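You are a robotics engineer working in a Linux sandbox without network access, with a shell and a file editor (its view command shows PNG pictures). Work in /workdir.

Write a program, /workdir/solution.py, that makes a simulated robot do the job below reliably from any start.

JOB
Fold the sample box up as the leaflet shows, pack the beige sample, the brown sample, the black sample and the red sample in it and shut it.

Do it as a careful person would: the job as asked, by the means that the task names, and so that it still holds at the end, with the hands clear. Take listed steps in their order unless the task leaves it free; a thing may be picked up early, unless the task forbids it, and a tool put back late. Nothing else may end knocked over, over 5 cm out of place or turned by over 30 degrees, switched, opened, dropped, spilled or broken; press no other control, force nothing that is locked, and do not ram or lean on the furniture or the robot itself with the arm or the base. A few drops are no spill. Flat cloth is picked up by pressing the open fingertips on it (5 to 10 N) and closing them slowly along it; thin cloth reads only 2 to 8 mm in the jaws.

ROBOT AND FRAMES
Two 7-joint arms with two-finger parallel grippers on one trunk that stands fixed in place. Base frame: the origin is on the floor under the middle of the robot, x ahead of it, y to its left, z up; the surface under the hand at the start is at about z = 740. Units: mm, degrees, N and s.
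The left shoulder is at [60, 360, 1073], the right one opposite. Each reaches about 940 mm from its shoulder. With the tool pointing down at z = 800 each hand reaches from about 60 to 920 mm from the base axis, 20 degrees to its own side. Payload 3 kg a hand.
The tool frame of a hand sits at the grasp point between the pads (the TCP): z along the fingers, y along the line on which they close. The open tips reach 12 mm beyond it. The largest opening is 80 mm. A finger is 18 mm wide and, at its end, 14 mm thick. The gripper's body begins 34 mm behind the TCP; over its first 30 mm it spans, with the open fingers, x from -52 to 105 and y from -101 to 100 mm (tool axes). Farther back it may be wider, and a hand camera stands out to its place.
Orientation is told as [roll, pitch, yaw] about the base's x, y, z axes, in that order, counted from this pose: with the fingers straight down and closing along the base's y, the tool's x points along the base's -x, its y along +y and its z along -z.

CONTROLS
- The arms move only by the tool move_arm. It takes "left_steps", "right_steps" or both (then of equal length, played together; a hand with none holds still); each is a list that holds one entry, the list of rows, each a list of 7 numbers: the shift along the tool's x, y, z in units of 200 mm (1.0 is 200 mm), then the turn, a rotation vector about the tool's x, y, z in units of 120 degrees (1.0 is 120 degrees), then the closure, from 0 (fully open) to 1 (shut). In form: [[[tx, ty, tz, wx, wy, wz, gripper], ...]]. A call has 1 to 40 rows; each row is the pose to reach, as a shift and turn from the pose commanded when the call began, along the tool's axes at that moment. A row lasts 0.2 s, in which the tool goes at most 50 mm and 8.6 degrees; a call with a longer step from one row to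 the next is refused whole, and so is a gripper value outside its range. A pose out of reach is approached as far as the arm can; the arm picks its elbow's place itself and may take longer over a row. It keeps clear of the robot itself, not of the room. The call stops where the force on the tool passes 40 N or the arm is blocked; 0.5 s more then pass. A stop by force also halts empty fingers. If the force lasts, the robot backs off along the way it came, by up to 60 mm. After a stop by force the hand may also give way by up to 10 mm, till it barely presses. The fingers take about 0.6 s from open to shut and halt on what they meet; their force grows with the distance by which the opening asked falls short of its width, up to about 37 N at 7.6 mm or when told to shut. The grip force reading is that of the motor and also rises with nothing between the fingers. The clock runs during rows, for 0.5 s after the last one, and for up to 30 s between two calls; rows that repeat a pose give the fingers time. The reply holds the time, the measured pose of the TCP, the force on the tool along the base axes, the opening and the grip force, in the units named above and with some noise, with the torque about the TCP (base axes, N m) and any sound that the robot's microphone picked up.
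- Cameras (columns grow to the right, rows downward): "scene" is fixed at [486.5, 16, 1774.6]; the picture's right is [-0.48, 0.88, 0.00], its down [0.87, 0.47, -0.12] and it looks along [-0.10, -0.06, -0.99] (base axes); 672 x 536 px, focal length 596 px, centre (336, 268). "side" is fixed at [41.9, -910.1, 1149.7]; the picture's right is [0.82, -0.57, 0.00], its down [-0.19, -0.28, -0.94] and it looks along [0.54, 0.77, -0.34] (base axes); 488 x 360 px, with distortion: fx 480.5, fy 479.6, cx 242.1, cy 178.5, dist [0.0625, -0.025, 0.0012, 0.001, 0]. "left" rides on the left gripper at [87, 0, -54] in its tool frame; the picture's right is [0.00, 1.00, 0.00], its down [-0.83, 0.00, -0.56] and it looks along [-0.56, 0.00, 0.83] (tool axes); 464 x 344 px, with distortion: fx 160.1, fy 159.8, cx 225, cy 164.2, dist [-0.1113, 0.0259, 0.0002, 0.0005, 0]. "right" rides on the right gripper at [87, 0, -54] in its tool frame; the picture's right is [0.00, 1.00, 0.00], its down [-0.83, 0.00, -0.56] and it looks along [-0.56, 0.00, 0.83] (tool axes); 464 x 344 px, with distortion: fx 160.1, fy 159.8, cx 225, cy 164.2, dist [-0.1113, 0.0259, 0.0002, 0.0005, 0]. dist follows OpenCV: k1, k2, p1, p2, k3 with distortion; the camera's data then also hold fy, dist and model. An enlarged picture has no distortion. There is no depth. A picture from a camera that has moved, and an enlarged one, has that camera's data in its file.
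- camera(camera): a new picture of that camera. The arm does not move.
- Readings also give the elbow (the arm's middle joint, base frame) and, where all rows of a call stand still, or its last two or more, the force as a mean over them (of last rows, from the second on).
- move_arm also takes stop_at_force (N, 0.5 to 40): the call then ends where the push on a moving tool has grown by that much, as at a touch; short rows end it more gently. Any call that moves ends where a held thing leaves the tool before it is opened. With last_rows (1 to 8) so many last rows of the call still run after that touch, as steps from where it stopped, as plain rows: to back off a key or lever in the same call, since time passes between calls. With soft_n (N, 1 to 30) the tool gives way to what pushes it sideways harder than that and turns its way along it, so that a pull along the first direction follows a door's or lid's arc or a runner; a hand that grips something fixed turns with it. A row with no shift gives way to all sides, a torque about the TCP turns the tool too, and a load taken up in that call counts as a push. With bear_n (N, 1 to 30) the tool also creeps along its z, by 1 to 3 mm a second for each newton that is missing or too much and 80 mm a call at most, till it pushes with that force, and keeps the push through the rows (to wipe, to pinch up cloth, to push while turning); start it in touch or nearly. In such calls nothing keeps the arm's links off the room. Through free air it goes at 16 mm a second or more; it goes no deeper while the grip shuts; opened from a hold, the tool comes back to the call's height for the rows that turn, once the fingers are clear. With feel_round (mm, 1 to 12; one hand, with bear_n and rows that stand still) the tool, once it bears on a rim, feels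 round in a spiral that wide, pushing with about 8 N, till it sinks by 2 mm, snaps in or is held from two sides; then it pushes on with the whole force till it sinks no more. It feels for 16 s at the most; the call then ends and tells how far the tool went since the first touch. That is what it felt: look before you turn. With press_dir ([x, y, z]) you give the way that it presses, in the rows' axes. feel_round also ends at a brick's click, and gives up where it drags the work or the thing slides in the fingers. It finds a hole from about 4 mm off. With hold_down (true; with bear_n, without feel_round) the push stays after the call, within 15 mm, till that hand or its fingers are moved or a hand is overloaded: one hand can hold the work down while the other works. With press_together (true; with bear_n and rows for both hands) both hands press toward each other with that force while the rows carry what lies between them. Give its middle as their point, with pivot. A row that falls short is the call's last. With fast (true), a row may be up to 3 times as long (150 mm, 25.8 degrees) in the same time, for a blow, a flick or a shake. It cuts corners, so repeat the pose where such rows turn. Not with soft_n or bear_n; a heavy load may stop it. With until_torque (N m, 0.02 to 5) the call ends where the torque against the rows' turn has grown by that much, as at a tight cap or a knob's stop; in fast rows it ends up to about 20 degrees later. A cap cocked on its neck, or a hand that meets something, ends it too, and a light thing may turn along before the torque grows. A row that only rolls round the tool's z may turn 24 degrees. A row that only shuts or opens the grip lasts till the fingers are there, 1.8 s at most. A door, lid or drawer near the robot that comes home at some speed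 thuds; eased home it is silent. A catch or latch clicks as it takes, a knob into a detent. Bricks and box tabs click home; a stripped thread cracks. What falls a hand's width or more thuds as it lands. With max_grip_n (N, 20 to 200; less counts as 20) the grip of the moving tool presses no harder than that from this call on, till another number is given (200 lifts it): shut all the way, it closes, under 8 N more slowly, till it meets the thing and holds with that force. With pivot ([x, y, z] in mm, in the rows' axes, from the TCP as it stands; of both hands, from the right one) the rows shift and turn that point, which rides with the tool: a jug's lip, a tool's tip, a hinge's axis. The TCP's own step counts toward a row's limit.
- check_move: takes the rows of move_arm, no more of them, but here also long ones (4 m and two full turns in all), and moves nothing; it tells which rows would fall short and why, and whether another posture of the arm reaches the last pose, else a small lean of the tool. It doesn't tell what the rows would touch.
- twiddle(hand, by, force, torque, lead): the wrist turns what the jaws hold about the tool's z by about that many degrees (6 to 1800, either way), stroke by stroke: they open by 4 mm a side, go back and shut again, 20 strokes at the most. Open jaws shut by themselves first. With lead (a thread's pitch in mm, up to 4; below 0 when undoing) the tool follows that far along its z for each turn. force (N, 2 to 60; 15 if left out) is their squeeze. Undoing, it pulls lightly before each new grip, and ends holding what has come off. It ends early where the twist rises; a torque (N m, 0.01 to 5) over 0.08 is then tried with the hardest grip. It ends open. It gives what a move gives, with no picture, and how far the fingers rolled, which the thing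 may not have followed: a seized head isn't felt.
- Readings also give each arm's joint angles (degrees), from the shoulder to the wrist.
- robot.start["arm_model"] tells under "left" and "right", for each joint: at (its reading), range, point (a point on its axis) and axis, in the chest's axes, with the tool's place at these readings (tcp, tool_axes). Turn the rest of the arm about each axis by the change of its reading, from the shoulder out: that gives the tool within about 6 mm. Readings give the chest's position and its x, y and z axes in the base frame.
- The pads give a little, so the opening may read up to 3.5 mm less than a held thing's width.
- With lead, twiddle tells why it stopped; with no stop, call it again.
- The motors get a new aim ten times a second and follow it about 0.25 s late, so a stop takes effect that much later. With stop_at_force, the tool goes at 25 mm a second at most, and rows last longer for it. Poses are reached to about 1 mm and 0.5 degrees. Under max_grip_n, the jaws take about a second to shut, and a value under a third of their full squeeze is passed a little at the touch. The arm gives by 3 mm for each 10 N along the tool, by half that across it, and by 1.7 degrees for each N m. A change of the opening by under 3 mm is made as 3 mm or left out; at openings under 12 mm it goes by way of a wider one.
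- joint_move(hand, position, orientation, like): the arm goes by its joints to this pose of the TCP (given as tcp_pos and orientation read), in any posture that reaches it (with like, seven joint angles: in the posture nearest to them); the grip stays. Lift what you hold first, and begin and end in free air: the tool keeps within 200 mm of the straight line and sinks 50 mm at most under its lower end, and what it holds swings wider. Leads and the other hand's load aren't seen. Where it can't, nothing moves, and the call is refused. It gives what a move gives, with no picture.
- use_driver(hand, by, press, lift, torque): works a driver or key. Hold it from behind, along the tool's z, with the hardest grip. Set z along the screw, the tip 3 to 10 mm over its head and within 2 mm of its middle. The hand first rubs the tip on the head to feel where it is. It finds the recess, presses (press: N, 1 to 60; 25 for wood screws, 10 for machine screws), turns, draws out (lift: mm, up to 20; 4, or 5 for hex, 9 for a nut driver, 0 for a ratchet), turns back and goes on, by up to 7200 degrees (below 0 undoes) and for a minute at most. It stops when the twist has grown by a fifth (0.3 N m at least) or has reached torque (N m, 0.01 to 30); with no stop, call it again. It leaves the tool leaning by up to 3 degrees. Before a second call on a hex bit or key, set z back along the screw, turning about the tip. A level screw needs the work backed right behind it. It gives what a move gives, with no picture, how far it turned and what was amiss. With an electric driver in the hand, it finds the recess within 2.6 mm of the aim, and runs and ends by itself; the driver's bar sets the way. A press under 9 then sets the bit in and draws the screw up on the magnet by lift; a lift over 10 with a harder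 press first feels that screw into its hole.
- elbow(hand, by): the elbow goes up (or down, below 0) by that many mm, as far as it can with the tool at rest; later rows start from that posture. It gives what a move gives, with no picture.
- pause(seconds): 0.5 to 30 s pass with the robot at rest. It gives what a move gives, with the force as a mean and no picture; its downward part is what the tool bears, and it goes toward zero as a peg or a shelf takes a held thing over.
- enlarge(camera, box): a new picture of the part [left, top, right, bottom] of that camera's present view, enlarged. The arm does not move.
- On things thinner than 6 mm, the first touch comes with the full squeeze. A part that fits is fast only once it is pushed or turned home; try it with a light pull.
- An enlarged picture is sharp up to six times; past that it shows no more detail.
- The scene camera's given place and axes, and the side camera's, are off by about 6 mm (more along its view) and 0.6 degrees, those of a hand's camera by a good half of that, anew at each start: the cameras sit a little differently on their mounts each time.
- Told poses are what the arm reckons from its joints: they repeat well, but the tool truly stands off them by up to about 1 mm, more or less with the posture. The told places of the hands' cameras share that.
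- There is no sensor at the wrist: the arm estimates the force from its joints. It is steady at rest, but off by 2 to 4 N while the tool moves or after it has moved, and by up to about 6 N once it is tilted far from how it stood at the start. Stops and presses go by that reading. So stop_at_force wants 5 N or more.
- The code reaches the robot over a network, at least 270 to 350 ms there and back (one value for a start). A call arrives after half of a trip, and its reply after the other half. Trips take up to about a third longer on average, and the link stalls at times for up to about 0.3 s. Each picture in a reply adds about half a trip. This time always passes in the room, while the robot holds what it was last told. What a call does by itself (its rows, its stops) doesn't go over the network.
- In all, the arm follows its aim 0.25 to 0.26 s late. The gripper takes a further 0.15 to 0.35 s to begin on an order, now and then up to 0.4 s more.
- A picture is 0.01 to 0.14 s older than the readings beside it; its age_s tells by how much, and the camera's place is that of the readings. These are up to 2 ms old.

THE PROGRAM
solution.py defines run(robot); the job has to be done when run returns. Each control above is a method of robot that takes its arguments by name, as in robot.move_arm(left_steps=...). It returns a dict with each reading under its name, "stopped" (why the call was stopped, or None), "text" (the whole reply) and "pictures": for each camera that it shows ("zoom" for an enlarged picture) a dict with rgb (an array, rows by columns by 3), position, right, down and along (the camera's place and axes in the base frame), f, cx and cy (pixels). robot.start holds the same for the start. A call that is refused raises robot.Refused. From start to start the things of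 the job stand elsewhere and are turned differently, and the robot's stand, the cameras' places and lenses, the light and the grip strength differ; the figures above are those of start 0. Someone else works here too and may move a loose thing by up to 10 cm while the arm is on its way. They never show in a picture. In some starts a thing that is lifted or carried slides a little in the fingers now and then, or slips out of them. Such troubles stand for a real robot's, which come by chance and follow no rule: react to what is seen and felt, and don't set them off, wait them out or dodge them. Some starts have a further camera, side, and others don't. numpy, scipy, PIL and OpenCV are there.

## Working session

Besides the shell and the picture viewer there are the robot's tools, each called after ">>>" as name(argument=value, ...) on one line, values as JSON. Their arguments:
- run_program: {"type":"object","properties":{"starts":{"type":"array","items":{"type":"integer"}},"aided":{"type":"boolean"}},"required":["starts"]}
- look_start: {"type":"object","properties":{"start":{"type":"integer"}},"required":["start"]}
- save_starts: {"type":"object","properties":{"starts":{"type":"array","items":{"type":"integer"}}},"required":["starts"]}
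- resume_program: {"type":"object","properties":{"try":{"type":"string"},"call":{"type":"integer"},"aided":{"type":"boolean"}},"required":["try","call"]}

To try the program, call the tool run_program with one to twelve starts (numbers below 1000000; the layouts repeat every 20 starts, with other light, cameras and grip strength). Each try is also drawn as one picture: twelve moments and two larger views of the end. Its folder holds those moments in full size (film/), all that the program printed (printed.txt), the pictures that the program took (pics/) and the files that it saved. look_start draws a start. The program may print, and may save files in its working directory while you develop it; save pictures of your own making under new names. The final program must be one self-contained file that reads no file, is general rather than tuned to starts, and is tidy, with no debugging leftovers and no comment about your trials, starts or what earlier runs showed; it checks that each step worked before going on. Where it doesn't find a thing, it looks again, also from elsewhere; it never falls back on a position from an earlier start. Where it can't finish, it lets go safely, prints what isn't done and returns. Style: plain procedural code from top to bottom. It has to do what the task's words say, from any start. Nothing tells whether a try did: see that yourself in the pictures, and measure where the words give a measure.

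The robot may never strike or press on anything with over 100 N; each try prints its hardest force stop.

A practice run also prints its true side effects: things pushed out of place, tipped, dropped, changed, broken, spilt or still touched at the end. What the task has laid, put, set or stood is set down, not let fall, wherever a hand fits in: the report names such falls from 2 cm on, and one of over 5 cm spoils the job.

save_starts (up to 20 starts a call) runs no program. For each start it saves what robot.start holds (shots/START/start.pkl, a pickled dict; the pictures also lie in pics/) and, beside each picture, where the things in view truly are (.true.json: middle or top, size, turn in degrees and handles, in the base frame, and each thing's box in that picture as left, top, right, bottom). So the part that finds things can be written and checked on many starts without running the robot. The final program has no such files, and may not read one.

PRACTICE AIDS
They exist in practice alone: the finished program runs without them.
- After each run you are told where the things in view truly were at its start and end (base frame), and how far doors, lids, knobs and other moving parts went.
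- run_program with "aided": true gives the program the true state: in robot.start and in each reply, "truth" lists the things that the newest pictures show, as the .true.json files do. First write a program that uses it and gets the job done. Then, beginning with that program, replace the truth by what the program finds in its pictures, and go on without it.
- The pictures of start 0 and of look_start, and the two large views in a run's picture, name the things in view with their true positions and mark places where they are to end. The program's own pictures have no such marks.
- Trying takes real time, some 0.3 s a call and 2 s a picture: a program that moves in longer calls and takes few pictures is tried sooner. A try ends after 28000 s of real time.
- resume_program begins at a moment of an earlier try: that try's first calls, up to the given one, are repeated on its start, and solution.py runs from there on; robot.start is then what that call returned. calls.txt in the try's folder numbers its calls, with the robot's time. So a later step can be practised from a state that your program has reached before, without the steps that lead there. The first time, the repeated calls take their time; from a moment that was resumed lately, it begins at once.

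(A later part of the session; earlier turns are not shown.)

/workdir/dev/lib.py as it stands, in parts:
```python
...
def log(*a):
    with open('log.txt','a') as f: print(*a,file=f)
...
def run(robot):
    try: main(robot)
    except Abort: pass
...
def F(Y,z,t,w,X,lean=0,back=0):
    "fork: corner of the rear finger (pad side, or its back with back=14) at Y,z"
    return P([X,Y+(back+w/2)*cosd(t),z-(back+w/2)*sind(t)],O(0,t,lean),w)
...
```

View /tmp/v.png

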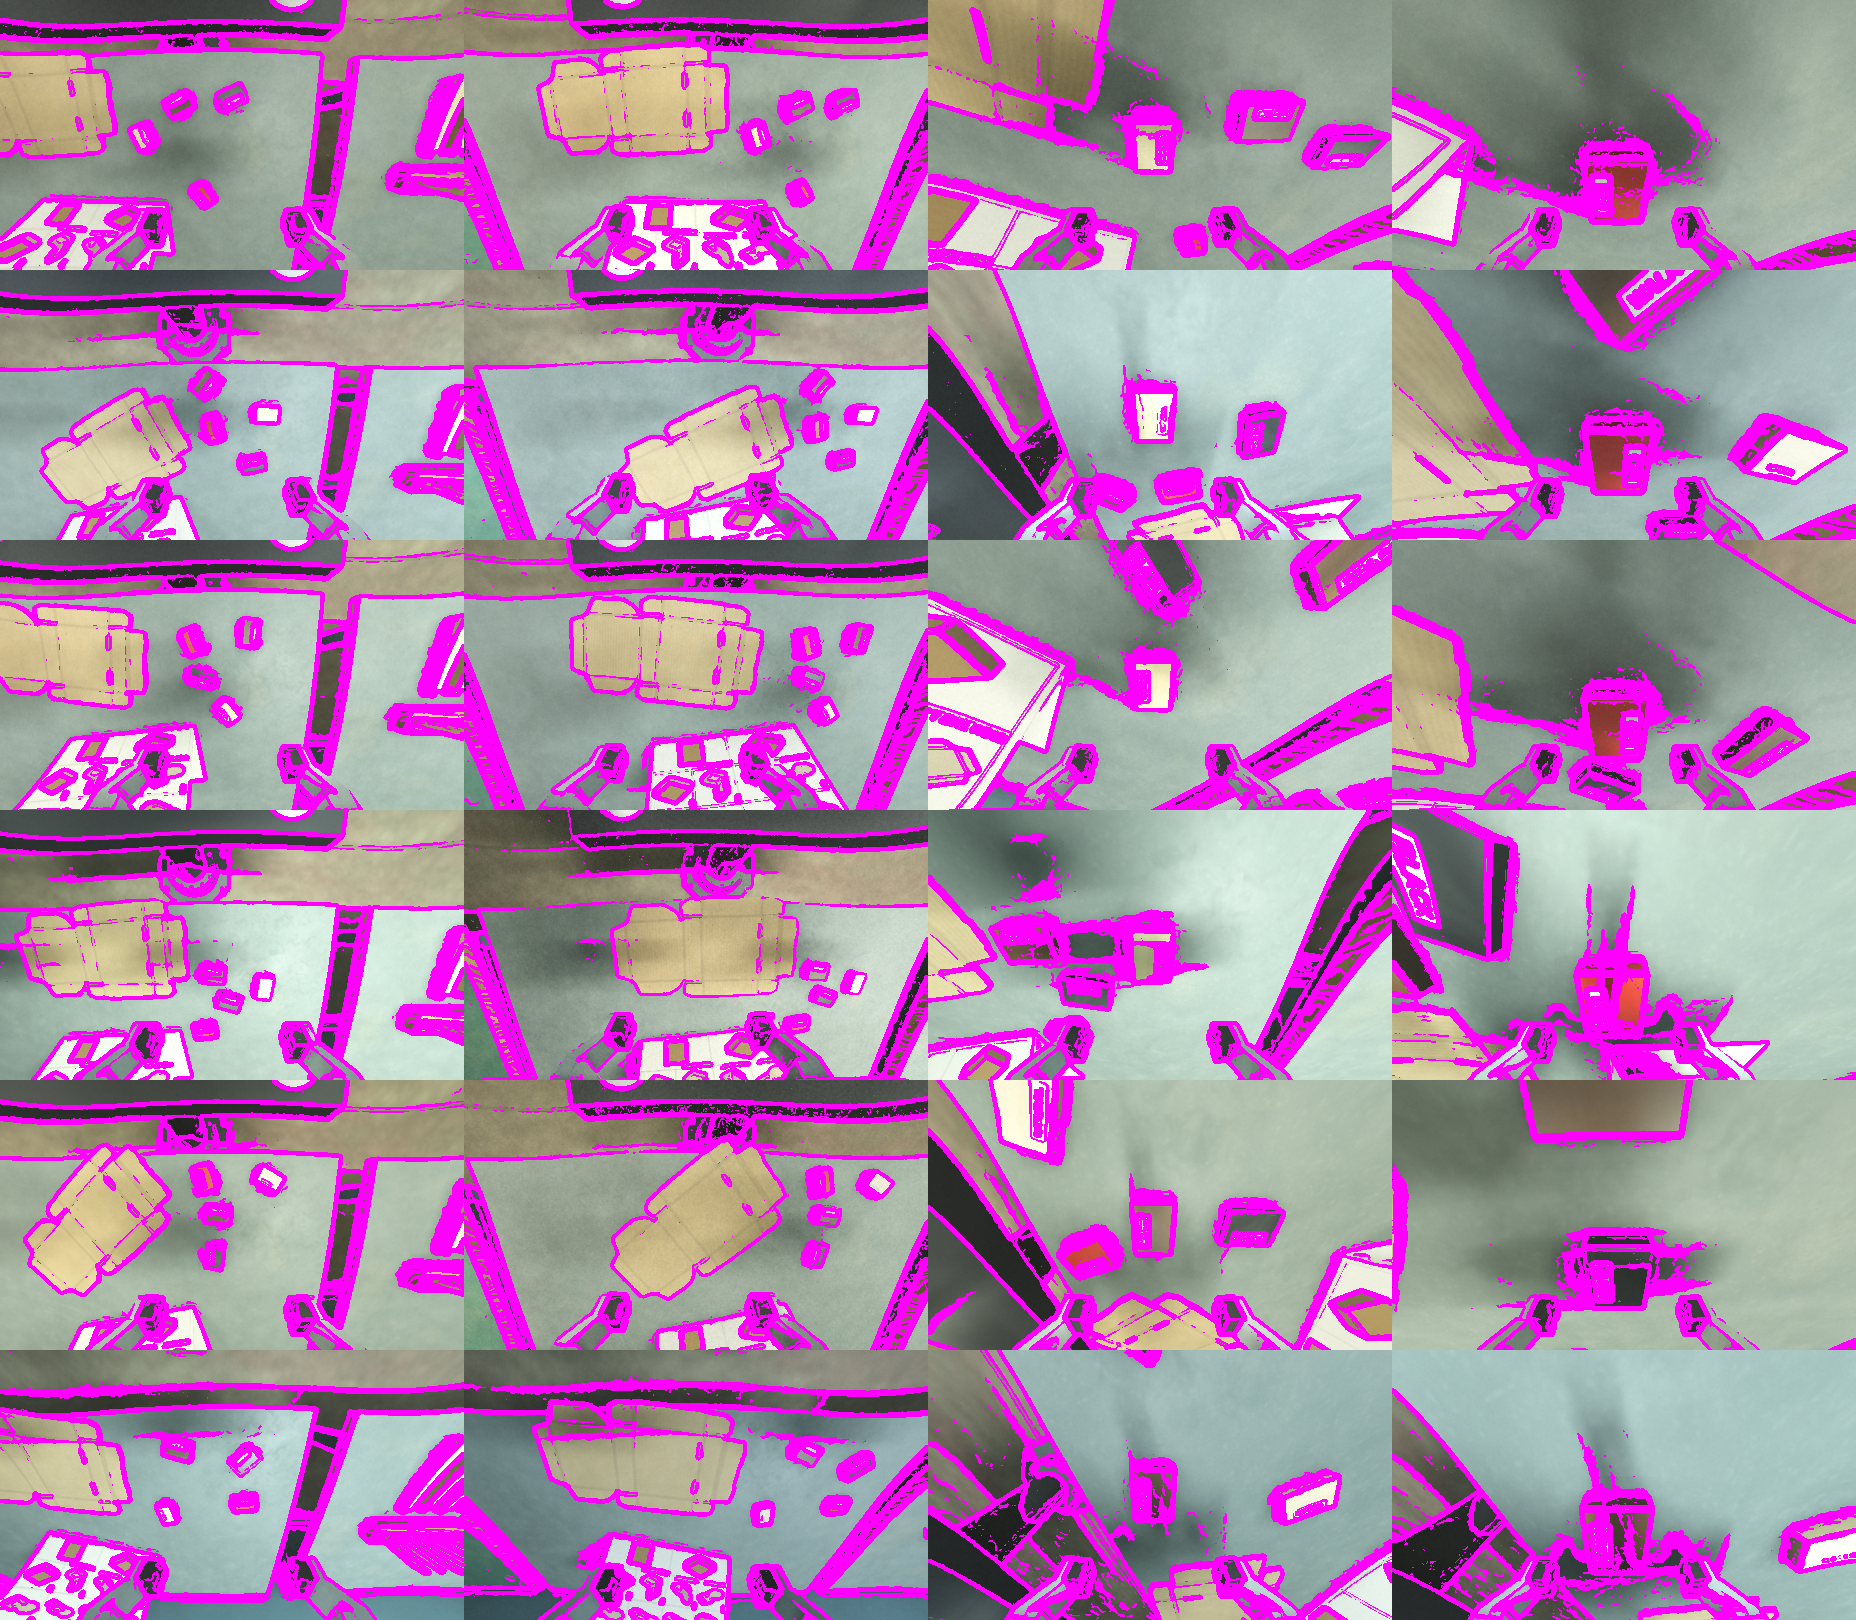

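```bash
cd /workdir && cat > dev/p0_head.py <<'E'
"""Fold the sample box, pack the four samples in it and shut it.

Places on the box are given in its own frame: the origin lies on the table under the middle of its
floor, Y points to the front wall (the robot's left) and X away from the robot.  Lengths are in mm,
angles in degrees.  A hand's pose is (TCP position, tool axes, opening) in the base frame.
"""
from types import SimpleNamespace

import cv2
import numpy as np
from scipy.optimize import least_squares
from scipy.spatial.transform import Rotation

HANDS = ("left", "right")
COLOURS = ("beige", "brown", "black", "red")
TABLE = 740.0
UP = np.array([0.0, 0.0, 1.0])
FINGERS_DOWN = np.diag([-1.0, 1.0, -1.0])
SHOULDER = {"left": np.array([60.0, 360.0]), "right": np.array([60.0, -360.0])}
SAMPLE = (66.0, 45.0, 18.0)
CARD = 2.6

# The panels of the blank, parents first: parent, a point on the hinge, the way the panel points
# from its hinge, and its outline.  A name ending in + or - is the far or the near one of a pair.
PANELS = {}
for name, parent, hinge, way, half in (
        ("floor", None, (0, 0), (0, 1), [(86.6, -81.6), (86.6, 81.6)]),
        ("front wall", "floor", (0, 81.6), (0, 1), [(88.2, 81.6), (88.2, 128.5)]),
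        ("wall top", "front wall", (0, 128.5), (0, 1), [(84, 128.5), (84, 135.3)]),
        ("inner wall", "wall top", (0, 135.3), (0, 1), [(83.5, 135.3), (80.3, 180.4)]),
        ("back wall", "floor", (0, -81.6), (0, -1), [(86.2, -128.6), (86.2, -81.6)]),
        ("lid", "back wall", (0, -128.6), (0, -1), [(81.8, -281.7), (81.8, -128.6)]),
        ("flap", "lid", (0, -281.7), (0, -1), [(65.3, -319.8), (77, -281.7)])):
    PANELS[name] = (parent, hinge, way, half + [(-x, y) for x, y in half[::-1]])
for sign, end in ((1, "+"), (-1, "-")):
    for name, parent, hinge, way, outline in (
            ("side", "floor", (86.6, 0), (1, 0), [(86.6, -78.2), (133.4, -78.2), (133.4, 78.2), (86.6, 78.2)]),
            ("back ear", "side" + end, (0, -78.2), (0, -1),
             [(89.7, -132), (121, -132), (131.3, -112.5), (131.3, -78.2), (89.7, -78.2)]),
            ("front ear", "side" + end, (0, 78.2), (0, 1),
             [(89.7, 78.2), (131.3, 78.2), (131.3, 118), (121, 137.8), (89.7, 137.8)]),
            ("tab", "inner wall", (0, 180.4), (0, 1), [(30, 180.4), (64, 180.4), (62, 183.6), (32, 183.6)]),
            ("wing", "lid", (81.8, 0), (1, 0),
             [(81.8, -275), (120.3, -258.5), (120.3, -176.5), (112.5, -160.5), (103, -146.5), (93, -137.5),
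              (81.8, -134)])):
        PANELS[name + end] = (parent, (sign * hinge[0], hinge[1]), (sign * way[0], way[1]),
                              [(sign * x, y) for x, y in outline][::sign])

# What the program knows at the moment; run() fills it in.
S = SimpleNamespace()


class GiveUp(Exception):
    """A step failed and could not be put right."""


def sin(degrees):
    return np.sin(np.radians(degrees))


def cos(degrees):
    return np.cos(np.radians(degrees))


def turn(axis, degrees):
    return Rotation.from_rotvec(np.radians(degrees) * np.asarray(axis, float)).as_matrix()


def wrap(degrees, lowest=-180.0, span=360.0):
    return (degrees - lowest) % span + lowest


def place(points, frame):
    """Points of a frame (x, y, yaw) that lies on the table, in the base frame."""
    return np.asarray(points, float) @ turn(UP, frame[2]).T + [frame[0], frame[1], TABLE]


def within(points, frame):
    """Points of the base frame, in a frame (x, y, yaw) that lies on the table."""
    return (np.asarray(points, float) - [frame[0], frame[1], TABLE]) @ turn(UP, frame[2])


def grid(xs, ys, z=0.0):
    x, y = np.meshgrid(xs, ys, indexing="ij")
    return np.stack([x, y, np.full(x.shape, float(z))], -1)
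E
cat > dev/p2_vision.py <<'E'


# ---------------------------------------------------------------- pictures

FOCAL, CENTRE, VIEW_SIZE = 160.0, np.array([250.0, 180.0]), (500, 290)
CARD_WARMTH = 0.36      # log(red / blue) of the card, over that of the table


def project(view, points, error=None):
    """Pixels of base-frame points; error is the camera's shift and turn off its told place."""
    error = S.camera_error[view.hand] if error is None else error
    seen = ((points - view.position) @ view.axes.T - error[:3]) @ turn(error[3:], 1.0)
    return CENTRE + FOCAL * seen[..., :2] / np.maximum(seen[..., 2:], 5.0)


def pick(image, pixels):
    pixels = pixels.astype(np.float32)
    return cv2.remap(image, pixels[..., 0], pixels[..., 1], cv2.INTER_LINEAR)


def paint(mask, pixels, value=1):
    cv2.fillConvexPoly(mask, cv2.convexHull(np.round(pixels * 8).astype(np.int32)), value, shift=3)


def hand_parts(pose):
    """The corners of boxes that enclose a hand: both fingers first, then the body, camera and wrist."""
    position, axes, opening = pose
    inner = opening / 2 - 3
    boxes = [((-13, 13), (s * inner, s * (inner + 26)), (-34, 15)) for s in (1, -1)]
    boxes += [((-35, 35), (-105, 105), (-160, -32)), ((-55, 108), (-20, 20), (-115, -32)),
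              ((-70, 70), (-70, 70), (-330, -160))]
    return [np.array(np.meshgrid(*box)).reshape(3, -1).T @ axes.T + position for box in boxes]


def make_view(hand, picture, reading):
    """A hand's picture without distortion, as log colours, with the hands masked out."""
    lens = np.array([[picture["f"], 0, picture["cx"]], [0, picture.get("fy", picture["f"]), picture["cy"]], [0, 0, 1]])
    ideal = np.array([[FOCAL, 0, CENTRE[0]], [0, FOCAL, CENTRE[1]], [0, 0, 1]])
    pixels = cv2.initUndistortRectifyMap(lens, np.array(picture.get("dist", [0.0] * 5), float), None, ideal,
                                         VIEW_SIZE, cv2.CV_32FC2)[0]
    rgb = np.asarray(picture["rgb"], np.float32)
    view = SimpleNamespace(hand=hand, position=np.array(picture["position"], float),
                           axes=np.array([picture[k] for k in ("right", "down", "along")], float),
                           colour=np.log(pick(rgb, pixels) + 8))
    view.warmth = view.colour[..., 0] - view.colour[..., 2]
    valid = (pick(np.ones(rgb.shape[:2], np.float32), pixels) > 0.99).astype(np.uint8)
    for other in HANDS:
        for part in hand_parts(measured(other, reading))[:2 if other == hand else None]:
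            paint(valid, project(view, part), 0)
    view.valid = cv2.erode(valid, np.ones((5, 5), np.uint8), borderValue=0).astype(np.float32)
    return view


def look(hand):
    reply = S.robot.camera(camera=hand)
    return make_view(hand, reply["pictures"][hand], S.reading)


def chroma(colour):
    return colour[..., :1] - colour[..., 1:]


def table_tint(views):
    """The commonest chroma in the middle of the table, as one camera shows it."""
    patch = grid(np.arange(540, 700, 4), np.arange(-480, 400, 4), TABLE)
    found = []
    for view in views:
        pixels = project(view, patch)
        found.append(chroma(pick(view.colour, pixels))[pick(view.valid, pixels) > 0.99])
    found = np.vstack(found)
    found = found[found[:, 1] < np.percentile(found[:, 1], 20) + CARD_WARMTH / 3]
    return np.median(found, 0)


def cardness(view):
    """+1 where the picture shows card, -1 where it shows something cooler, 0 where it shows nothing."""
    return np.clip((view.warmth - S.tint[view.hand][1]) / CARD_WARMTH * 4 - 1.8, -1, 1) * view.valid


# ---------------------------------------------------------------- finding the box

def rim_points(outline):
    """Points along an outline and their outward normals."""
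    points, normals = [], []
    for a, b in zip(outline, outline[1:] + outline[:1]):
        a, b = np.array([*a, 0.0]), np.array([*b, 0.0])
        length = np.linalg.norm(b - a)
        for share in np.linspace(0, 1, int(length / 5) + 3)[1:-1]:
            points.append(a + share * (b - a))
            normals.append(np.cross(b - a, UP) / length)
    return np.array(points), np.array(normals)


RIMS = {name: rim_points(panel[3]) for name, panel in PANELS.items()}
CORNERS = {name: np.array([(x, y, z) for x, y in panel[3] for z in (-CARD / 2, CARD / 2)])
           for name, panel in PANELS.items()}


def panel_frames(frame, bends):
    """For each panel, the turn and shift that take it from the flat blank to its place."""
    frames = {None: (turn(UP, frame[2]), np.array([frame[0], frame[1], TABLE + CARD / 2]))}
    for name, (parent, hinge, way, _) in PANELS.items():
        axes, origin = frames[parent]
        if bends.get(name):
            bent = turn([way[1], -way[0], 0], bends[name])
            hinge = np.array([*hinge, 0.0])
            axes, origin = axes @ bent, origin + axes @ (hinge - bent @ hinge)
        frames[name] = axes, origin
    return frames


def silhouette(view, frame, bends):
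    mask = np.zeros(VIEW_SIZE[::-1], np.uint8)
    frames = panel_frames(frame, bends)
    for name in PANELS:
        paint(mask, project(view, CORNERS[name] @ frames[name][0].T + frames[name][1]))
    return mask


def match_outline(view, frame, bends, reach):
    """Pairs points on the box's expected outline with the edges of card seen within reach of them."""
    frames = panel_frames(frame, bends)
    mask = silhouette(view, frame, bends).astype(np.float32)
    steps = np.arange(-reach - 1.5, reach + 1.6, 0.25)
    matches, expected = [], 0
    for name, (points, normals) in RIMS.items():
        axes, origin = frames[name]
        sight = (view.position - origin) @ axes - points
        points = points - np.outer(np.sign(sight[:, 2]) * np.sign((sight * normals).sum(1)), UP) * CARD / 2
        pixels = project(view, points @ axes.T + origin)
        along = project(view, (points + np.cross(UP, normals)) @ axes.T + origin) - pixels
        out = along[:, ::-1] * [1, -1] / (np.linalg.norm(along, axis=1, keepdims=True) + 1e-9)
        ends = pixels[:, None] + out[:, None] * np.array([[-3], [3]])
        sides = pick(mask, ends)
        out *= np.sign(sides[:, :1] - sides[:, 1:])
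        usable = (np.abs(sides[:, 0] - sides[:, 1]) > 0.9) & (pick(view.valid, ends).min(1) > 0.99)
        usable &= pick(mask, pixels[:, None] + 1.5 * out[:, None])[:, 0] < 0.7
        if not usable.any():
            continue
        points, pixels, out = points[usable], pixels[usable], out[usable]
        line = pixels[:, None] + out[:, None] * steps[:, None]
        profile = cv2.blur(pick(view.warmth, line), (5, 1))
        drop = (profile[:, :-8] - profile[:, 8:]) * (pick(view.valid, line)[:, 4:-4] > 0.99)
        best = (drop * (1 - 0.3 * np.abs(steps[4:-4]) / reach)).argmax(1)
        found = (drop.max(1) > CARD_WARMTH / 5) & (np.abs(steps[4:-4][best]) <= reach)
        expected += len(points)
        matches.append((name, points[found], (pixels + out * steps[4:-4][best][:, None])[found], out[found]))
    return matches, expected


def fit_box(views, frame, bends, free=(), cameras=(), reaches=(9, 5, 3, 2)):
    """Fits the box's place, the free bends and the named cameras' errors to the outlines in the views."""
    start = np.r_[frame, [bends[name] for name in free], np.zeros(6 * len(cameras))]
    doubt = np.r_[10, 10, 3, [3] * len(free), [1, 1, 1, 0.1, 0.1, 0.1] * len(cameras)]

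    def unpack(values):
        errors = dict(zip(cameras, values[3 + len(free):].reshape(-1, 6)))
        return values[:3], {**bends, **dict(zip(free, values[3:]))}, errors

    def misses(values):
        frame, bends, errors = unpack(values)
        frames = panel_frames(frame, bends)
        result = [(values - start) / doubt * 0.3]
        for view, (matches, _) in zip(views, matched):
            if matches:
                points = np.vstack([p @ frames[name][0].T + frames[name][1] for name, p, _, _ in matches])
                seen, out = (np.vstack([match[k] for match in matches]) for k in (2, 3))
                result.append(((project(view, points, errors.get(view.hand)) - seen) * out).sum(1))
        return np.concatenate(result)

    values = start
    for reach in reaches:
        matched = [match_outline(view, *unpack(values)[:2], reach) for view in views]
        values = least_squares(misses, values, loss="cauchy", f_scale=reach / 4, x_scale=doubt, max_nfev=12).x
        S.camera_error.update(unpack(values)[2])
    hits = int((np.abs(misses(values)[len(values):]) < 1.0).sum())
    return SimpleNamespace(frame=values[:3], bends=unpack(values)[1], hits=hits,
                           share=hits / max(1, sum(expected for _, expected in matched)))


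def search_box(view, frame, bends, span, yaws):
    """The place within span of the given one where the box's outline fits the card in the view best."""
    step, shifts = 4.0, int(span / 4)
    near = grid(*[np.arange(-110, 111) * step] * 2) + [frame[0], frame[1], TABLE]
    wide = grid(*[np.arange(-110 - shifts, 111 + shifts) * step] * 2) + [frame[0], frame[1], TABLE]
    seen = pick(cardness(view), project(view, wide))
    eye, best = view.position, (-np.inf, frame)
    for yaw in yaws:
        frames = panel_frames((frame[0], frame[1], yaw), bends)
        shape = np.zeros(near.shape[:2], np.uint8)
        for name in PANELS:
            corners = CORNERS[name] @ frames[name][0].T + frames[name][1]
            cast = eye + (corners - eye) * (eye[2] - TABLE) / np.maximum(eye[2] - corners[:, 2:], 20)
            paint(shape, (cast - near[0, 0])[:, 1::-1] / step)
        shape = shape.astype(np.float32)
        score = cv2.matchTemplate(seen, shape - cv2.GaussianBlur(shape, (0, 0), 4), cv2.TM_CCORR)
        i, j = np.unravel_index(score.argmax(), score.shape)
        if score[i, j] > best[0]:
            best = score[i, j], np.array([frame[0] + (i - shifts) * step, frame[1] + (j - shifts) * step, yaw])
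    return best[1]
E
cat > dev/p1_motion.py <<'E'


def measured(hand, reading=None):
    reading = reading or S.reading
    axes = Rotation.from_euler("xyz", reading[hand + "_orientation"], degrees=True).as_matrix() @ FINGERS_DOWN
    return np.array(reading[hand + "_tcp_pos"], float), axes, reading[hand + "_gripper_width"]
E
cat > dev/off.py <<'E'
# offline helpers
import pickle,json,glob,time,sys
exec(''.join(open(f'/workdir/dev/{n}.py').read() for n in ('p0_head','p1_motion','p2_vision')))
np.set_printoptions(precision=2,suppress=True,linewidth=200)
def reading(poses):
    r={}
    for h,(p,R,w) in poses.items(): r.update({h+'_tcp_pos':p,h+'_orientation':Rotation.from_matrix(R@FINGERS_DOWN).as_euler('xyz',degrees=True),h+'_gripper_width':w})
    return r
def load45(s):
    D=pickle.load(open(f'/workdir/runs/045_start{s}/data.pkl','rb')); V=[]
    S.camera_error={h:np.zeros(6) for h in HANDS}
    for i,d in enumerate(D):
        P={'right':(np.array([480,-420,1050.]),FINGERS_DOWN,80)}
        if d[0]=='survey': o=D[i^1]; P[o[1]]=o[3]+(o[4],)
        P[d[1]]=d[3]+(d[4],); v=make_view(d[1],d[2],reading(P)); v.tag=d[0]; v.truth=d[5]; v.pose=P[d[1]]; V.append(v)
    S.tint={h:table_tint([v for v in V[:4] if v.hand==h]) for h in HANDS}
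    T=[]
    for d in D:
        for t in d[5]:
            if not any(t['name']==u['name'] and t.get('centre')==u.get('centre') for u in T): T.append(t)
    return V,T
def rgb(v): return (np.clip(np.exp(v.colour)-8,0,255)*(0.5+0.5*v.valid[...,None])).astype('u1')
def overlay(v,frame,bends,k=1):
    im=cv2.resize(rgb(v),None,fx=k,fy=k); m=silhouette(v,frame,bends); m=cv2.resize(m.astype('f4'),None,fx=k,fy=k)>0.5
    cv2.drawContours(im,cv2.findContours(m.astype('u1'),cv2.RETR_LIST,1)[0],-1,(255,0,0),1); return im
def show(rows): cv2.imwrite('/tmp/v.png',np.vstack([np.hstack(r) for r in rows])[...,::-1])
E
cat > /tmp/t.py <<'E'
exec(open('/workdir/dev/off.py').read())
rows=[]
for s in (1,3,5,11,12,19):
    V,T=load45(s); b=[t for t in T if t['name']=='sample box'][0]; t0=time.time()
    c=[fit_box([v],search_box(v,(500,-180,0),{},260,np.arange(-60,61,3)),{}) for v in V[:4] if v.hand=='right']
    f=max(c,key=lambda f:f.hits); t1=time.time()
    g=fit_box(V[:4],f.frame,{},cameras=HANDS)
    print(s,b['centre'][:2],b['yaw']%360-180,[(x.frame,x.hits,round(x.share,2)) for x in c],'|',g.frame,g.hits,round(g.share,2),S.camera_error['left'],S.camera_error['right'],S.tint['left'],f'{t1-t0:.1f} {time.time()-t1:.1f}')
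    if s in(3,19): rows.append([overlay(v,g.frame,{}) for v in V[:4]])
show(rows)
E
python3 /tmp/t.py | sed 's/array//g'
```

```text
1 [358.0, -285.0] 3.0 [(([ 356.4 , -283.09,    2.37]), 116, 1.0), (([ 352.9 , -285.49,    2.36]), 263, 0.84)] | [ 371.07 -282.66    2.59] 571 0.86 [-0.51  4.63  0.58 -0.99  0.57  0.02] [ 0.53  4.04 -0.62 -1.67  0.28 -0.16] [-0.09  0.  ] 0.5 0.3
3 [562.0, -94.0] 25.0 [(([561.15, -96.94,  25.16]), 266, 1.0), (([558.5 , -97.42,  25.14]), 254, 1.0)] | [559.16 -91.78  25.46] 996 1.0 [-0.57 -1.05 -4.24  0.37  0.4   0.24] [ 5.12  2.84 -1.51  0.31  0.04 -0.25] [-0.12 -0.11] 0.5 0.3
5 [388.0, -197.0] -6.0 [(([ 388.14, -203.07,   -6.06]), 134, 1.0), (([ 385.46, -202.68,   -6.14]), 318, 1.0)] | [ 398.22 -198.47   -6.27] 766 1.0 [-0.65  4.67 -2.57 -0.79 -0.03 -0.13] [ 4.48  4.7  -0.81 -1.01 -0.09  0.12] [-0.09 -0.02] 0.5 0.2
11 [454.0, -85.0] 2.0 [(([452.46, -88.24,   1.9 ]), 156, 0.94), (([449.38, -88.63,   1.87]), 298, 0.93)] | [458.89 -86.12   1.81] 872 0.93 [-0.59  1.13  0.37 -0.07  0.33  0.34] [ 0.71  3.94 -2.17 -0.64  0.1   0.08] [-0.12 -0.05] 0.4 0.2
12 [433.0, -136.0] 39.0 [(([ 432.97, -137.28,   38.41]), 186, 0.99), (([ 430.3 , -136.15,   38.75]), 266, 0.89)] | [ 436.25 -131.92   38.89] 850 0.93 [-0.35 -0.8   1.11 -0.1   0.54 -0.12] [ 7.41 -1.65  2.99 -0.7  -0.21 -0.18] [-0.09  0.02] 0.4 0.2
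19 [660.0, -255.0] -7.0 [(([ 657.42, -257.82,   -7.02]), 185, 0.57), (([ 659.72, -258.49,   -7.83]), 162, 0.6)] | [ 645.74 -255.15   -6.69] 837 0.87 [-1.07 -2.15 -1.52  0.98 -0.36  0.07] [ 1.3  -9.11  3.53  0.46  0.37 -0.29] [-0.15 -0.13] 0.5 0.2
```

View /tmp/v.png

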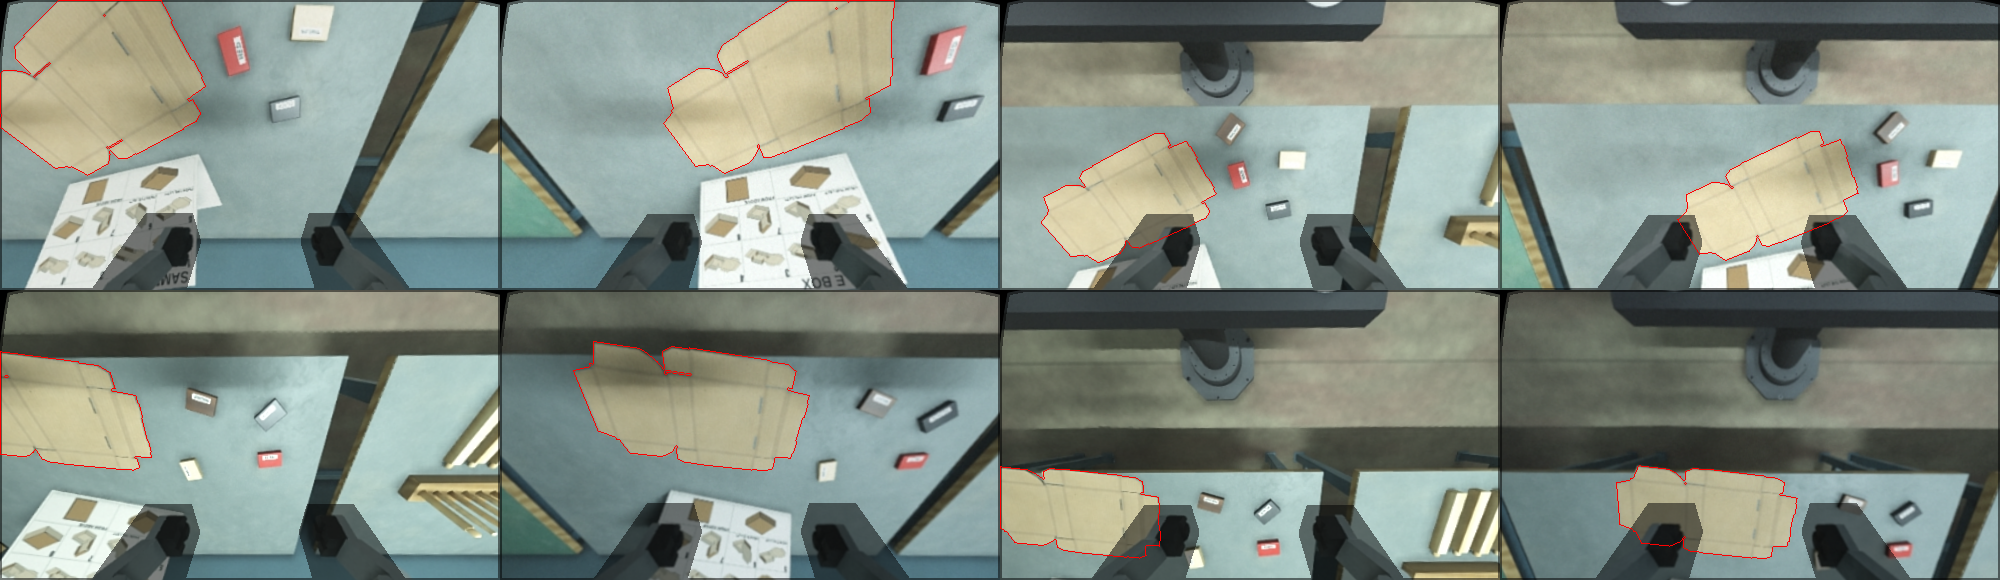

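```bash
cd /workdir && cat > dev/p2b_things.py <<'E'


# ---------------------------------------------------------------- finding the samples and the free table

def sharp_edges(colour, axis):
    """Strength of the sharp edges that cross one axis of a picture; soft shadows count for little."""
    slope = np.abs(cv2.Sobel(colour, -1, axis, 1 - axis)).max(2) / 8
    around = cv2.blur(slope, (1, 11) if axis == 0 else (11, 1))
    return np.maximum(slope - around, 0) / (around + 0.012)


def find_samples(views, middle, span, step):
    """Rectangles of a sample's size at the height of its top, within span of middle, best first."""
    length, width, height = SAMPLE
    count = int(span / step)
    ticks = np.arange(-count, count + 1) * step
    found = []
    for yaw in np.arange(0, 90, 3 * step):
        points = place(grid(ticks, ticks, height), (*middle, yaw))
        edges, seen = np.zeros((2, len(ticks), len(ticks)), np.float32), 1e-6
        for view in views:
            pixels = project(view, points)
            colour, valid = pick(view.colour, pixels), pick(view.valid, pixels)
            edges += [sharp_edges(colour, axis) * valid for axis in (0, 1)]
            seen = seen + valid
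        edges = np.minimum(edges / np.maximum(seen, 1), 2).astype(np.float32)
        for size, quarter in (((length, width), 0), ((width, length), 90)):
            score = 1
            for axis in (0, 1):
                run = int(size[1 - axis] * 0.45 / step) * 2 + 1
                side = cv2.blur(np.sqrt(edges[axis]), (run, 1) if axis == 0 else (1, run))
                for shift in (-size[axis] / 2 / step, size[axis] / 2 / step):
                    moved = np.float32([[1, 0, shift * axis], [0, 1, shift * (1 - axis)]])
                    score = score * cv2.warpAffine(side, moved, side.shape[::-1])
            peaks = (score == cv2.dilate(score, np.ones((15, 15)))) & (score > 0.02)
            found += [(value, np.array([x, y, yaw + quarter])) for value, (x, y, _) in zip(score[peaks], points[peaks])]
    samples = []
    for value, frame in sorted(found, key=lambda item: -item[0]):
        if all(np.linalg.norm(frame[:2] - other.frame[:2]) > 40 for other in samples):
            samples.append(SimpleNamespace(frame=frame, score=value, colour=top_colour(views, frame)))
    return samples


def top_colour(views, frame):
    """Brightness, redness and warmth of a sample's top, against the table's."""
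    top = place(grid(np.linspace(-27, 27, 10), np.linspace(-17, 17, 7), SAMPLE[2]), frame)
    around = place(grid(np.linspace(-80, 80, 12), np.linspace(-70, 70, 12)), frame)
    found = []
    for view in views:
        colours = [pick(view.colour, project(view, points))[pick(view.valid, project(view, points)) > 0.99]
                   for points in (top, around)]
        if len(colours[0]) > top[..., 0].size / 2:
            found.append([np.percentile(colours[0][:, 1], 30) - np.median(colours[1][:, 1]),
                          *(np.median(chroma(colours[0]), 0) - S.tint[view.hand])])
    return np.mean(found, 0) if found else np.zeros(3)
E
sed -i "s/'p2_vision')/'p2_vision','p2b_things')/" dev/off.py
cat > /tmp/t.py <<'E'
exec(open('/workdir/dev/off.py').read())
rows=[]
def rep(F,T):
    o=[]
    for f in F[:7]:
        t=min([t for t in T if t['name']=='sample'],key=lambda t:np.linalg.norm(t['centre'][:2]-f.frame[:2])); d=f.frame[:2]-t['centre'][:2]
        o.append(f"{f.score:.2f}"+(f" d({d[0]:.0f},{d[1]:.0f},{wrap(f.frame[2]-t['yaw'],-90,180):.0f}) {f.colour}" if np.linalg.norm(d)<25 else f" X{f.frame[:2].round()}"))
    return ' | '.join(o)
for s in (1,3,5,11,12,19):
    V,T=load45(s); b=[t for t in T if t['name']=='sample box'][0]
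    import scipy.optimize as so
    fr=np.array([*b['centre'][:2],b['yaw']-180.])
    # calibrate against the true place
    for reach in (9,5,3,2):
        M=[match_outline(v,fr,{},reach)[0] for v in V]; frames=panel_frames(fr,{})
        def res(x):
            r=[x/np.array([3.5,3.5,3.5,.35,.35,.35]*2)]
            for v,m in zip(V,M):
                for n,p,seen,out in m: r.append(((project(v,p@frames[n][0].T+frames[n][1],x[:6] if v.hand=='left' else x[6:])-seen)*out).sum(1))
            return np.concatenate(r)
        x=so.least_squares(res,np.zeros(12),loss='soft_l1').x; S.camera_error={'left':x[:6],'right':x[6:]}
    t0=time.time(); F=find_samples(V[:4],(560,100),400,2); print(s,x,f'{time.time()-t0:.1f}s\n  survey',rep(F,T))
    for v in V[4:]:
        t0=time.time(); F=find_samples([v],v.pose[0][:2],150,1); print('  ',v.tag,rep(F[:4],T),f'{time.time()-t0:.1f}s')
E
python3 /tmp/t.py | sed 's/array//g; s/  */ /g'
```

```text
1 [ 0.1 -0.69 -2.63 0. 0.48 -0.01 -1.28 -6.48 -4.29 -1.3 0.41 -0.51] 2.3s
 survey 1.27 d(-1,-1,1) [0.41 0.11 0.23] | 0.54 d(1,1,-3) [-0.3 0.16 0.22] | 0.51 d(-5,-4,-2) [-0.32 0.03 -0. ] | 0.29 d(-4,0,-1) [-0.33 0.68 0.71] | 0.13 X[ 250. -174.] | 0.13 X[ 203. -122.] | 0.13 X[646. 454.]
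 hover110 0.93 d(-2,-1,1) [0.28 0.11 0.23] | 0.07 X[ 392. -118.] | 0.04 X[398. 23.] | 0.03 X[ 449. -129.] 0.7s
 hover35 0.74 d(-4,-1,1) [0.21 0.12 0.29] | 0.05 d(5,-14,3) [-0.05 0.14 0.17] | 0.05 X[366. -34.] | 0.04 X[ 444. -114.] 0.7s
 hover110 0.39 d(-3,3,1) [0.39 0.11 0.2 ] | 0.12 d(-1,1,0) [-0.34 0.22 0.32] | 0.03 X[207. 113.] 0.7s
 hover35 0.17 X[328. 156.] | 0.15 d(-1,2,0) [-0.44 0.23 0.34] | 0.04 X[429. 12.] | 0.02 X[393. 46.] 0.7s
 hover110 0.24 d(-2,-2,-1) [-0.38 0.75 0.79] | 0.03 X[662. 12.] | 0.02 X[570. 116.] 0.7s
 hover35 0.27 d(-3,-2,-1) [-0.55 0.91 0.96] | 0.05 X[550. 90.] | 0.02 X[645. 32.] 0.7s
3 [-0.85 0.56 -1.7 0.16 0.09 0.45 2.61 3.6 -1.06 0.14 -0.03 0.05] 2.2s
 survey 1.16 d(0,0,1) [0.21 0.12 0.16] | 0.50 d(1,-2,-3) [-0.28 0.55 0.56] | 0.50 d(1,-2,0) [-0.28 0.01 -0.01] | 0.46 d(-2,-3,2) [-0.2 0.15 0.2 ] | 0.10 X[ 813. -239.] | 0.09 X[750. -34.] | 0.09 X[234. -69.]
 hover110 1.89 d(1,1,1) [0.24 0.12 0.21] | 0.23 d(-7,0,0) [-0.68 0. -0.02] | 0.03 X[502. 207.] | 0.02 X[408. 285.] 0.7s
 hover35 1.48 d(1,1,1) [0.11 0.12 0.27] | 0.11 d(0,2,6) [-0.64 -0.01 -0.05] | 0.08 X[443. 384.] | 0.04 X[488. 383.] 0.7s
 hover110 0.24 d(1,0,-1) [-0.44 0.2 0.31] | 0.10 X[293. 105.] | 0.05 X[283. 148.] | 0.04 X[293. 42.] 0.7s
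 hover35 0.29 d(0,1,-1) [-0.59 0.21 0.33] | 0.04 X[285. 128.] | 0.04 X[331. 206.] | 0.04 X[306. 165.] 0.7s
 hover110 0.77 d(1,0,0) [-0.41 0.03 0.01] | 0.04 X[501. 212.] | 0.03 d(5,3,13) [0.25 0.13 0.2 ] | 0.02 X[596. 319.] 0.7s
 hover35 0.74 d(1,1,0) [-0.67 0.03 0.02] | 0.10 X[596. 355.] | 0.03 d(18,1,-2) [-0.26 0.11 0.24] 0.8s
 hover110 0.43 d(0,1,0) [-0.52 0.77 0.81] | 0.06 X[450. 42.] | 0.05 X[526. 76.] | 0.03 d(-10,-10,88) [-0.02 0.12 0.16] 0.7s
 hover35 0.30 d(-0,0,-3) [-0.56 0.86 0.92] | 0.08 X[433. 141.] | 0.07 d(-1,-22,-5) [-0.08 0.13 0.17] | 0.03 X[422. 182.] 0.7s
5 [ 1.14 -0.42 -7.03 -0.27 0.14 -0.11 5.54 -0.81 -3.27 -0.45 0.06 -0.04] 2.4s
 survey 1.94 d(-2,0,-2) [0.33 0.11 0.18] | 0.85 d(-4,1,-2) [-0.2 0.02 -0.01] | 0.67 d(-2,-18,-1) [-0.45 0.15 0.21] | 0.43 d(-1,-3,-2) [-0.31 0.63 0.64] | 0.30 X[332. 462.] | 0.21 X[629. 14.] | 0.19 X[ 204. -166.]
 hover110 1.41 d(-1,-1,1) [0.3 0.11 0.21] | 0.03 X[610. 98.] | 0.02 X[460. 188.] | 0.02 X[493. 160.] 0.8s
 hover35 1.43 d(-1,-1,1) [0.32 0.12 0.28] | 0.03 X[604. 101.] | 0.02 X[562. 152.] | 0.02 X[487. 167.] 0.7s
 hover110 0.42 d(3,1,2) [-0.48 0.26 0.43] | 0.32 d(1,4,-2) [-0.63 1.01 1.08] | 0.32 d(0,1,1) [-0.25 0.06 0.03] | 0.20 d(-1,1,4) [0.31 0.12 0.16] 0.7s
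 hover35 1.11 d(1,2,1) [-0.68 0.04 0.02] | 0.04 d(-14,-9,1) [-0. 0.11 0.15] | 0.03 X[491. 167.] | 0.02 X[457. 188.] 0.7s
 hover110 0.39 d(-1,-1,1) [-0.4 0.73 0.76] | 0.24 d(-2,-1,-2) [-0.59 0. -0.03] | 0.11 d(-4,-16,-4) [-0.81 0.16 0.21] | 0.03 X[305. 98.] 0.7s
 hover35 0.51 d(-2,-0,1) [-0.49 0.85 0.9 ] | 0.24 d(-3,-1,-2) [-0.36 -0. -0.04] | 0.04 d(-16,-15,80) [-1.05 0.15 0.22] | 0.04 X[331. 65.] 0.7s
11 [ 0.23 -0.4 0.78 0.39 0.32 0.34 1.94 2.44 -3.19 -0.27 0.12 -0.05] 2.3s
 survey 1.35 d(-2,-1,1) [0.16 0.1 0.06] | 0.86 d(1,-1,-1) [-0.18 0.14 0.18] | 0.77 d(-3,-2,-1) [-0.23 0.03 0.01] | 0.52 d(-3,-1,-1) [-0.34 0.62 0.66] | 0.16 X[ 750. -242.] | 0.15 X[743. -29.] | 0.13 X[ 295. -189.]
 hover110 1.18 d(-1,0,-1) [-0.48 0.01 -0.01] | 0.98 d(-0,-1,1) [-0.12 0.09 0.29] | 0.05 X[551. 226.] | 0.04 d(-10,21,89) [-0.42 0.21 0.33] 0.8s
 hover35 1.83 d(0,-2,1) [-0.08 0.09 0.31] | 0.07 X[516. 234.] | 0.04 d(18,9,-43) [-0.08 0.16 0.18] | 0.03 X[476. 301.] 0.8s
 hover110 1.43 d(-0,0,-1) [-0.45 0.02 -0. ] | 0.84 d(-1,0,-1) [-0.48 0.26 0.42] | 0.06 X[497. 92.] | 0.04 X[570. 174.] 0.8s
 hover35 2.44 d(-2,1,-1) [-0.48 0.01 -0.01] | 0.39 d(-1,1,-1) [-0.66 0.26 0.42] | 0.07 X[526. 241.] | 0.03 X[628. 163.] 0.7s
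 hover110 1.53 d(-1,0,1) [0.17 0.12 0.05] | 1.15 d(-1,1,-1) [-0.74 0.02 -0.01] | 0.72 d(-2,1,-1) [-0.66 0.96 1.05] | 0.23 d(6,0,-1) [-0.66 0.25 0.4 ] 0.7s
 hover35 0.54 d(-1,1,-1) [-0.96 0.02 -0.01] | 0.52 d(-1,-1,1) [0.22 0.12 0.05] | 0.13 X[604. 287.] | 0.04 X[731. 138.] 0.6s
 hover110 1.40 d(4,-1,-1) [-0.53 0.02 -0.01] | 0.55 d(-2,-0,-1) [-0.65 1. 1.09] | 0.07 X[722. 62.] | 0.03 X[733. 118.] 0.6s
 hover35 0.96 d(-2,-1,2) [-0.74 0.99 1.05] | 0.07 X[688. 216.] | 0.05 X[577. 148.] | 0.05 X[644. 210.] 0.7s
12 [-2.82 -3.48 0.37 0.02 0.44 -0.2 3.69 -3.11 2.58 -0.5 -0.25 -0.23] 2.0s
 survey 0.97 d(-2,-1,-1) [0.25 0.09 0.08] | 0.51 d(3,-2,1) [-0.24 0.16 0.22] | 0.46 d(-0,-2,3) [-0.29 0.62 0.66] | 0.44 d(-2,-1,2) [-0.24 0.02 0. ] | 0.18 X[236. 23.] | 0.17 X[236. -71.] | 0.16 X[ 810. -192.]
 hover110 0.71 d(1,7,-1) [-0.65 0.01 -0. ] | 0.49 d(-1,1,1) [-0.19 0.17 0.22] | 0.25 d(-3,5,3) [-0.59 0.97 1.04] | 0.03 X[441. 234.] 0.8s
 hover35 1.06 d(-1,1,1) [-0.5 0.21 0.3 ] | 0.61 d(-0,2,-1) [-0.61 0.02 0.01] | 0.11 X[452. 256.] | 0.03 X[482. 217.] 0.8s
 hover110 0.22 d(1,-1,2) [-0.79 0.01 -0. ] | 0.07 d(17,-4,-2) [-0.25 0.14 0.21] | 0.02 X[494. 189.] 0.7s
 hover35 0.46 d(-0,-1,2) [-0.88 -0. -0.02] | 0.07 X[470. 166.] | 0.03 X[476. 210.] 0.6s
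19 [ 0.88 4.49 2.78 0.27 -0.31 -0.05 1.99 -0.4 9.37 -0.13 0.26 -0.08] 2.2s
 survey 0.69 d(-0,-0,2) [0.29 0.14 0.2 ] | 0.36 d(-1,-1,-1) [-0.26 0.16 0.23] | 0.34 d(2,-3,-1) [-0.28 0.02 0. ] | 0.17 d(-4,1,0) [-0.45 0.57 0.6 ] | 0.13 X[550. 452.] | 0.12 X[204. 168.] | 0.12 X[592. 452.]
 hover110 1.05 d(-2,-1,-1) [-0.62 0.25 0.4 ] | 0.10 X[516. 126.] | 0.04 X[516. 182.] | 0.03 X[572. 36.] 0.8s
 hover35 0.42 d(-1,-1,-1) [-0.86 0.25 0.39] | 0.04 X[514. 128.] | 0.02 X[581. 121.] 0.8s
 hover110 0.28 d(0,-2,-1) [-0.7 0.02 0.01] | 0.17 d(-3,2,0) [-0.58 0.84 0.89] | 0.03 X[708. 261.] | 0.02 X[568. 125.] 0.8s
 hover35 0.27 d(1,-0,-1) [-0.81 0.02 0.02] | 0.04 X[555. 231.] | 0.02 X[605. 234.] | 0.02 X[573. 268.] 0.8s
```

```bash
cd /workdir && cat > /tmp/t2.py <<'E'
exec(open('/workdir/dev/off.py').read())
t=[]
for s in (1,3,5,11,12,19):
    V,T=load45(s)
    for v in V[4:]:
        if v.tag!='hover35': continue
        c=project(v,np.r_[v.pose[0][:2],750.]).astype(int); im=(255*(np.clip(np.exp(v.colour)-8,0,255)/255)**0.7).astype('u1')[c[1]-55:c[1]+45,c[0]-55:c[0]+55]
        t.append(cv2.resize(im,None,fx=2.8,fy=2.8,interpolation=cv2.INTER_CUBIC))
show([t[:6],t[6:12],t[12:18]])
E
python3 /tmp/t2.py
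```

```text
(no output)
```

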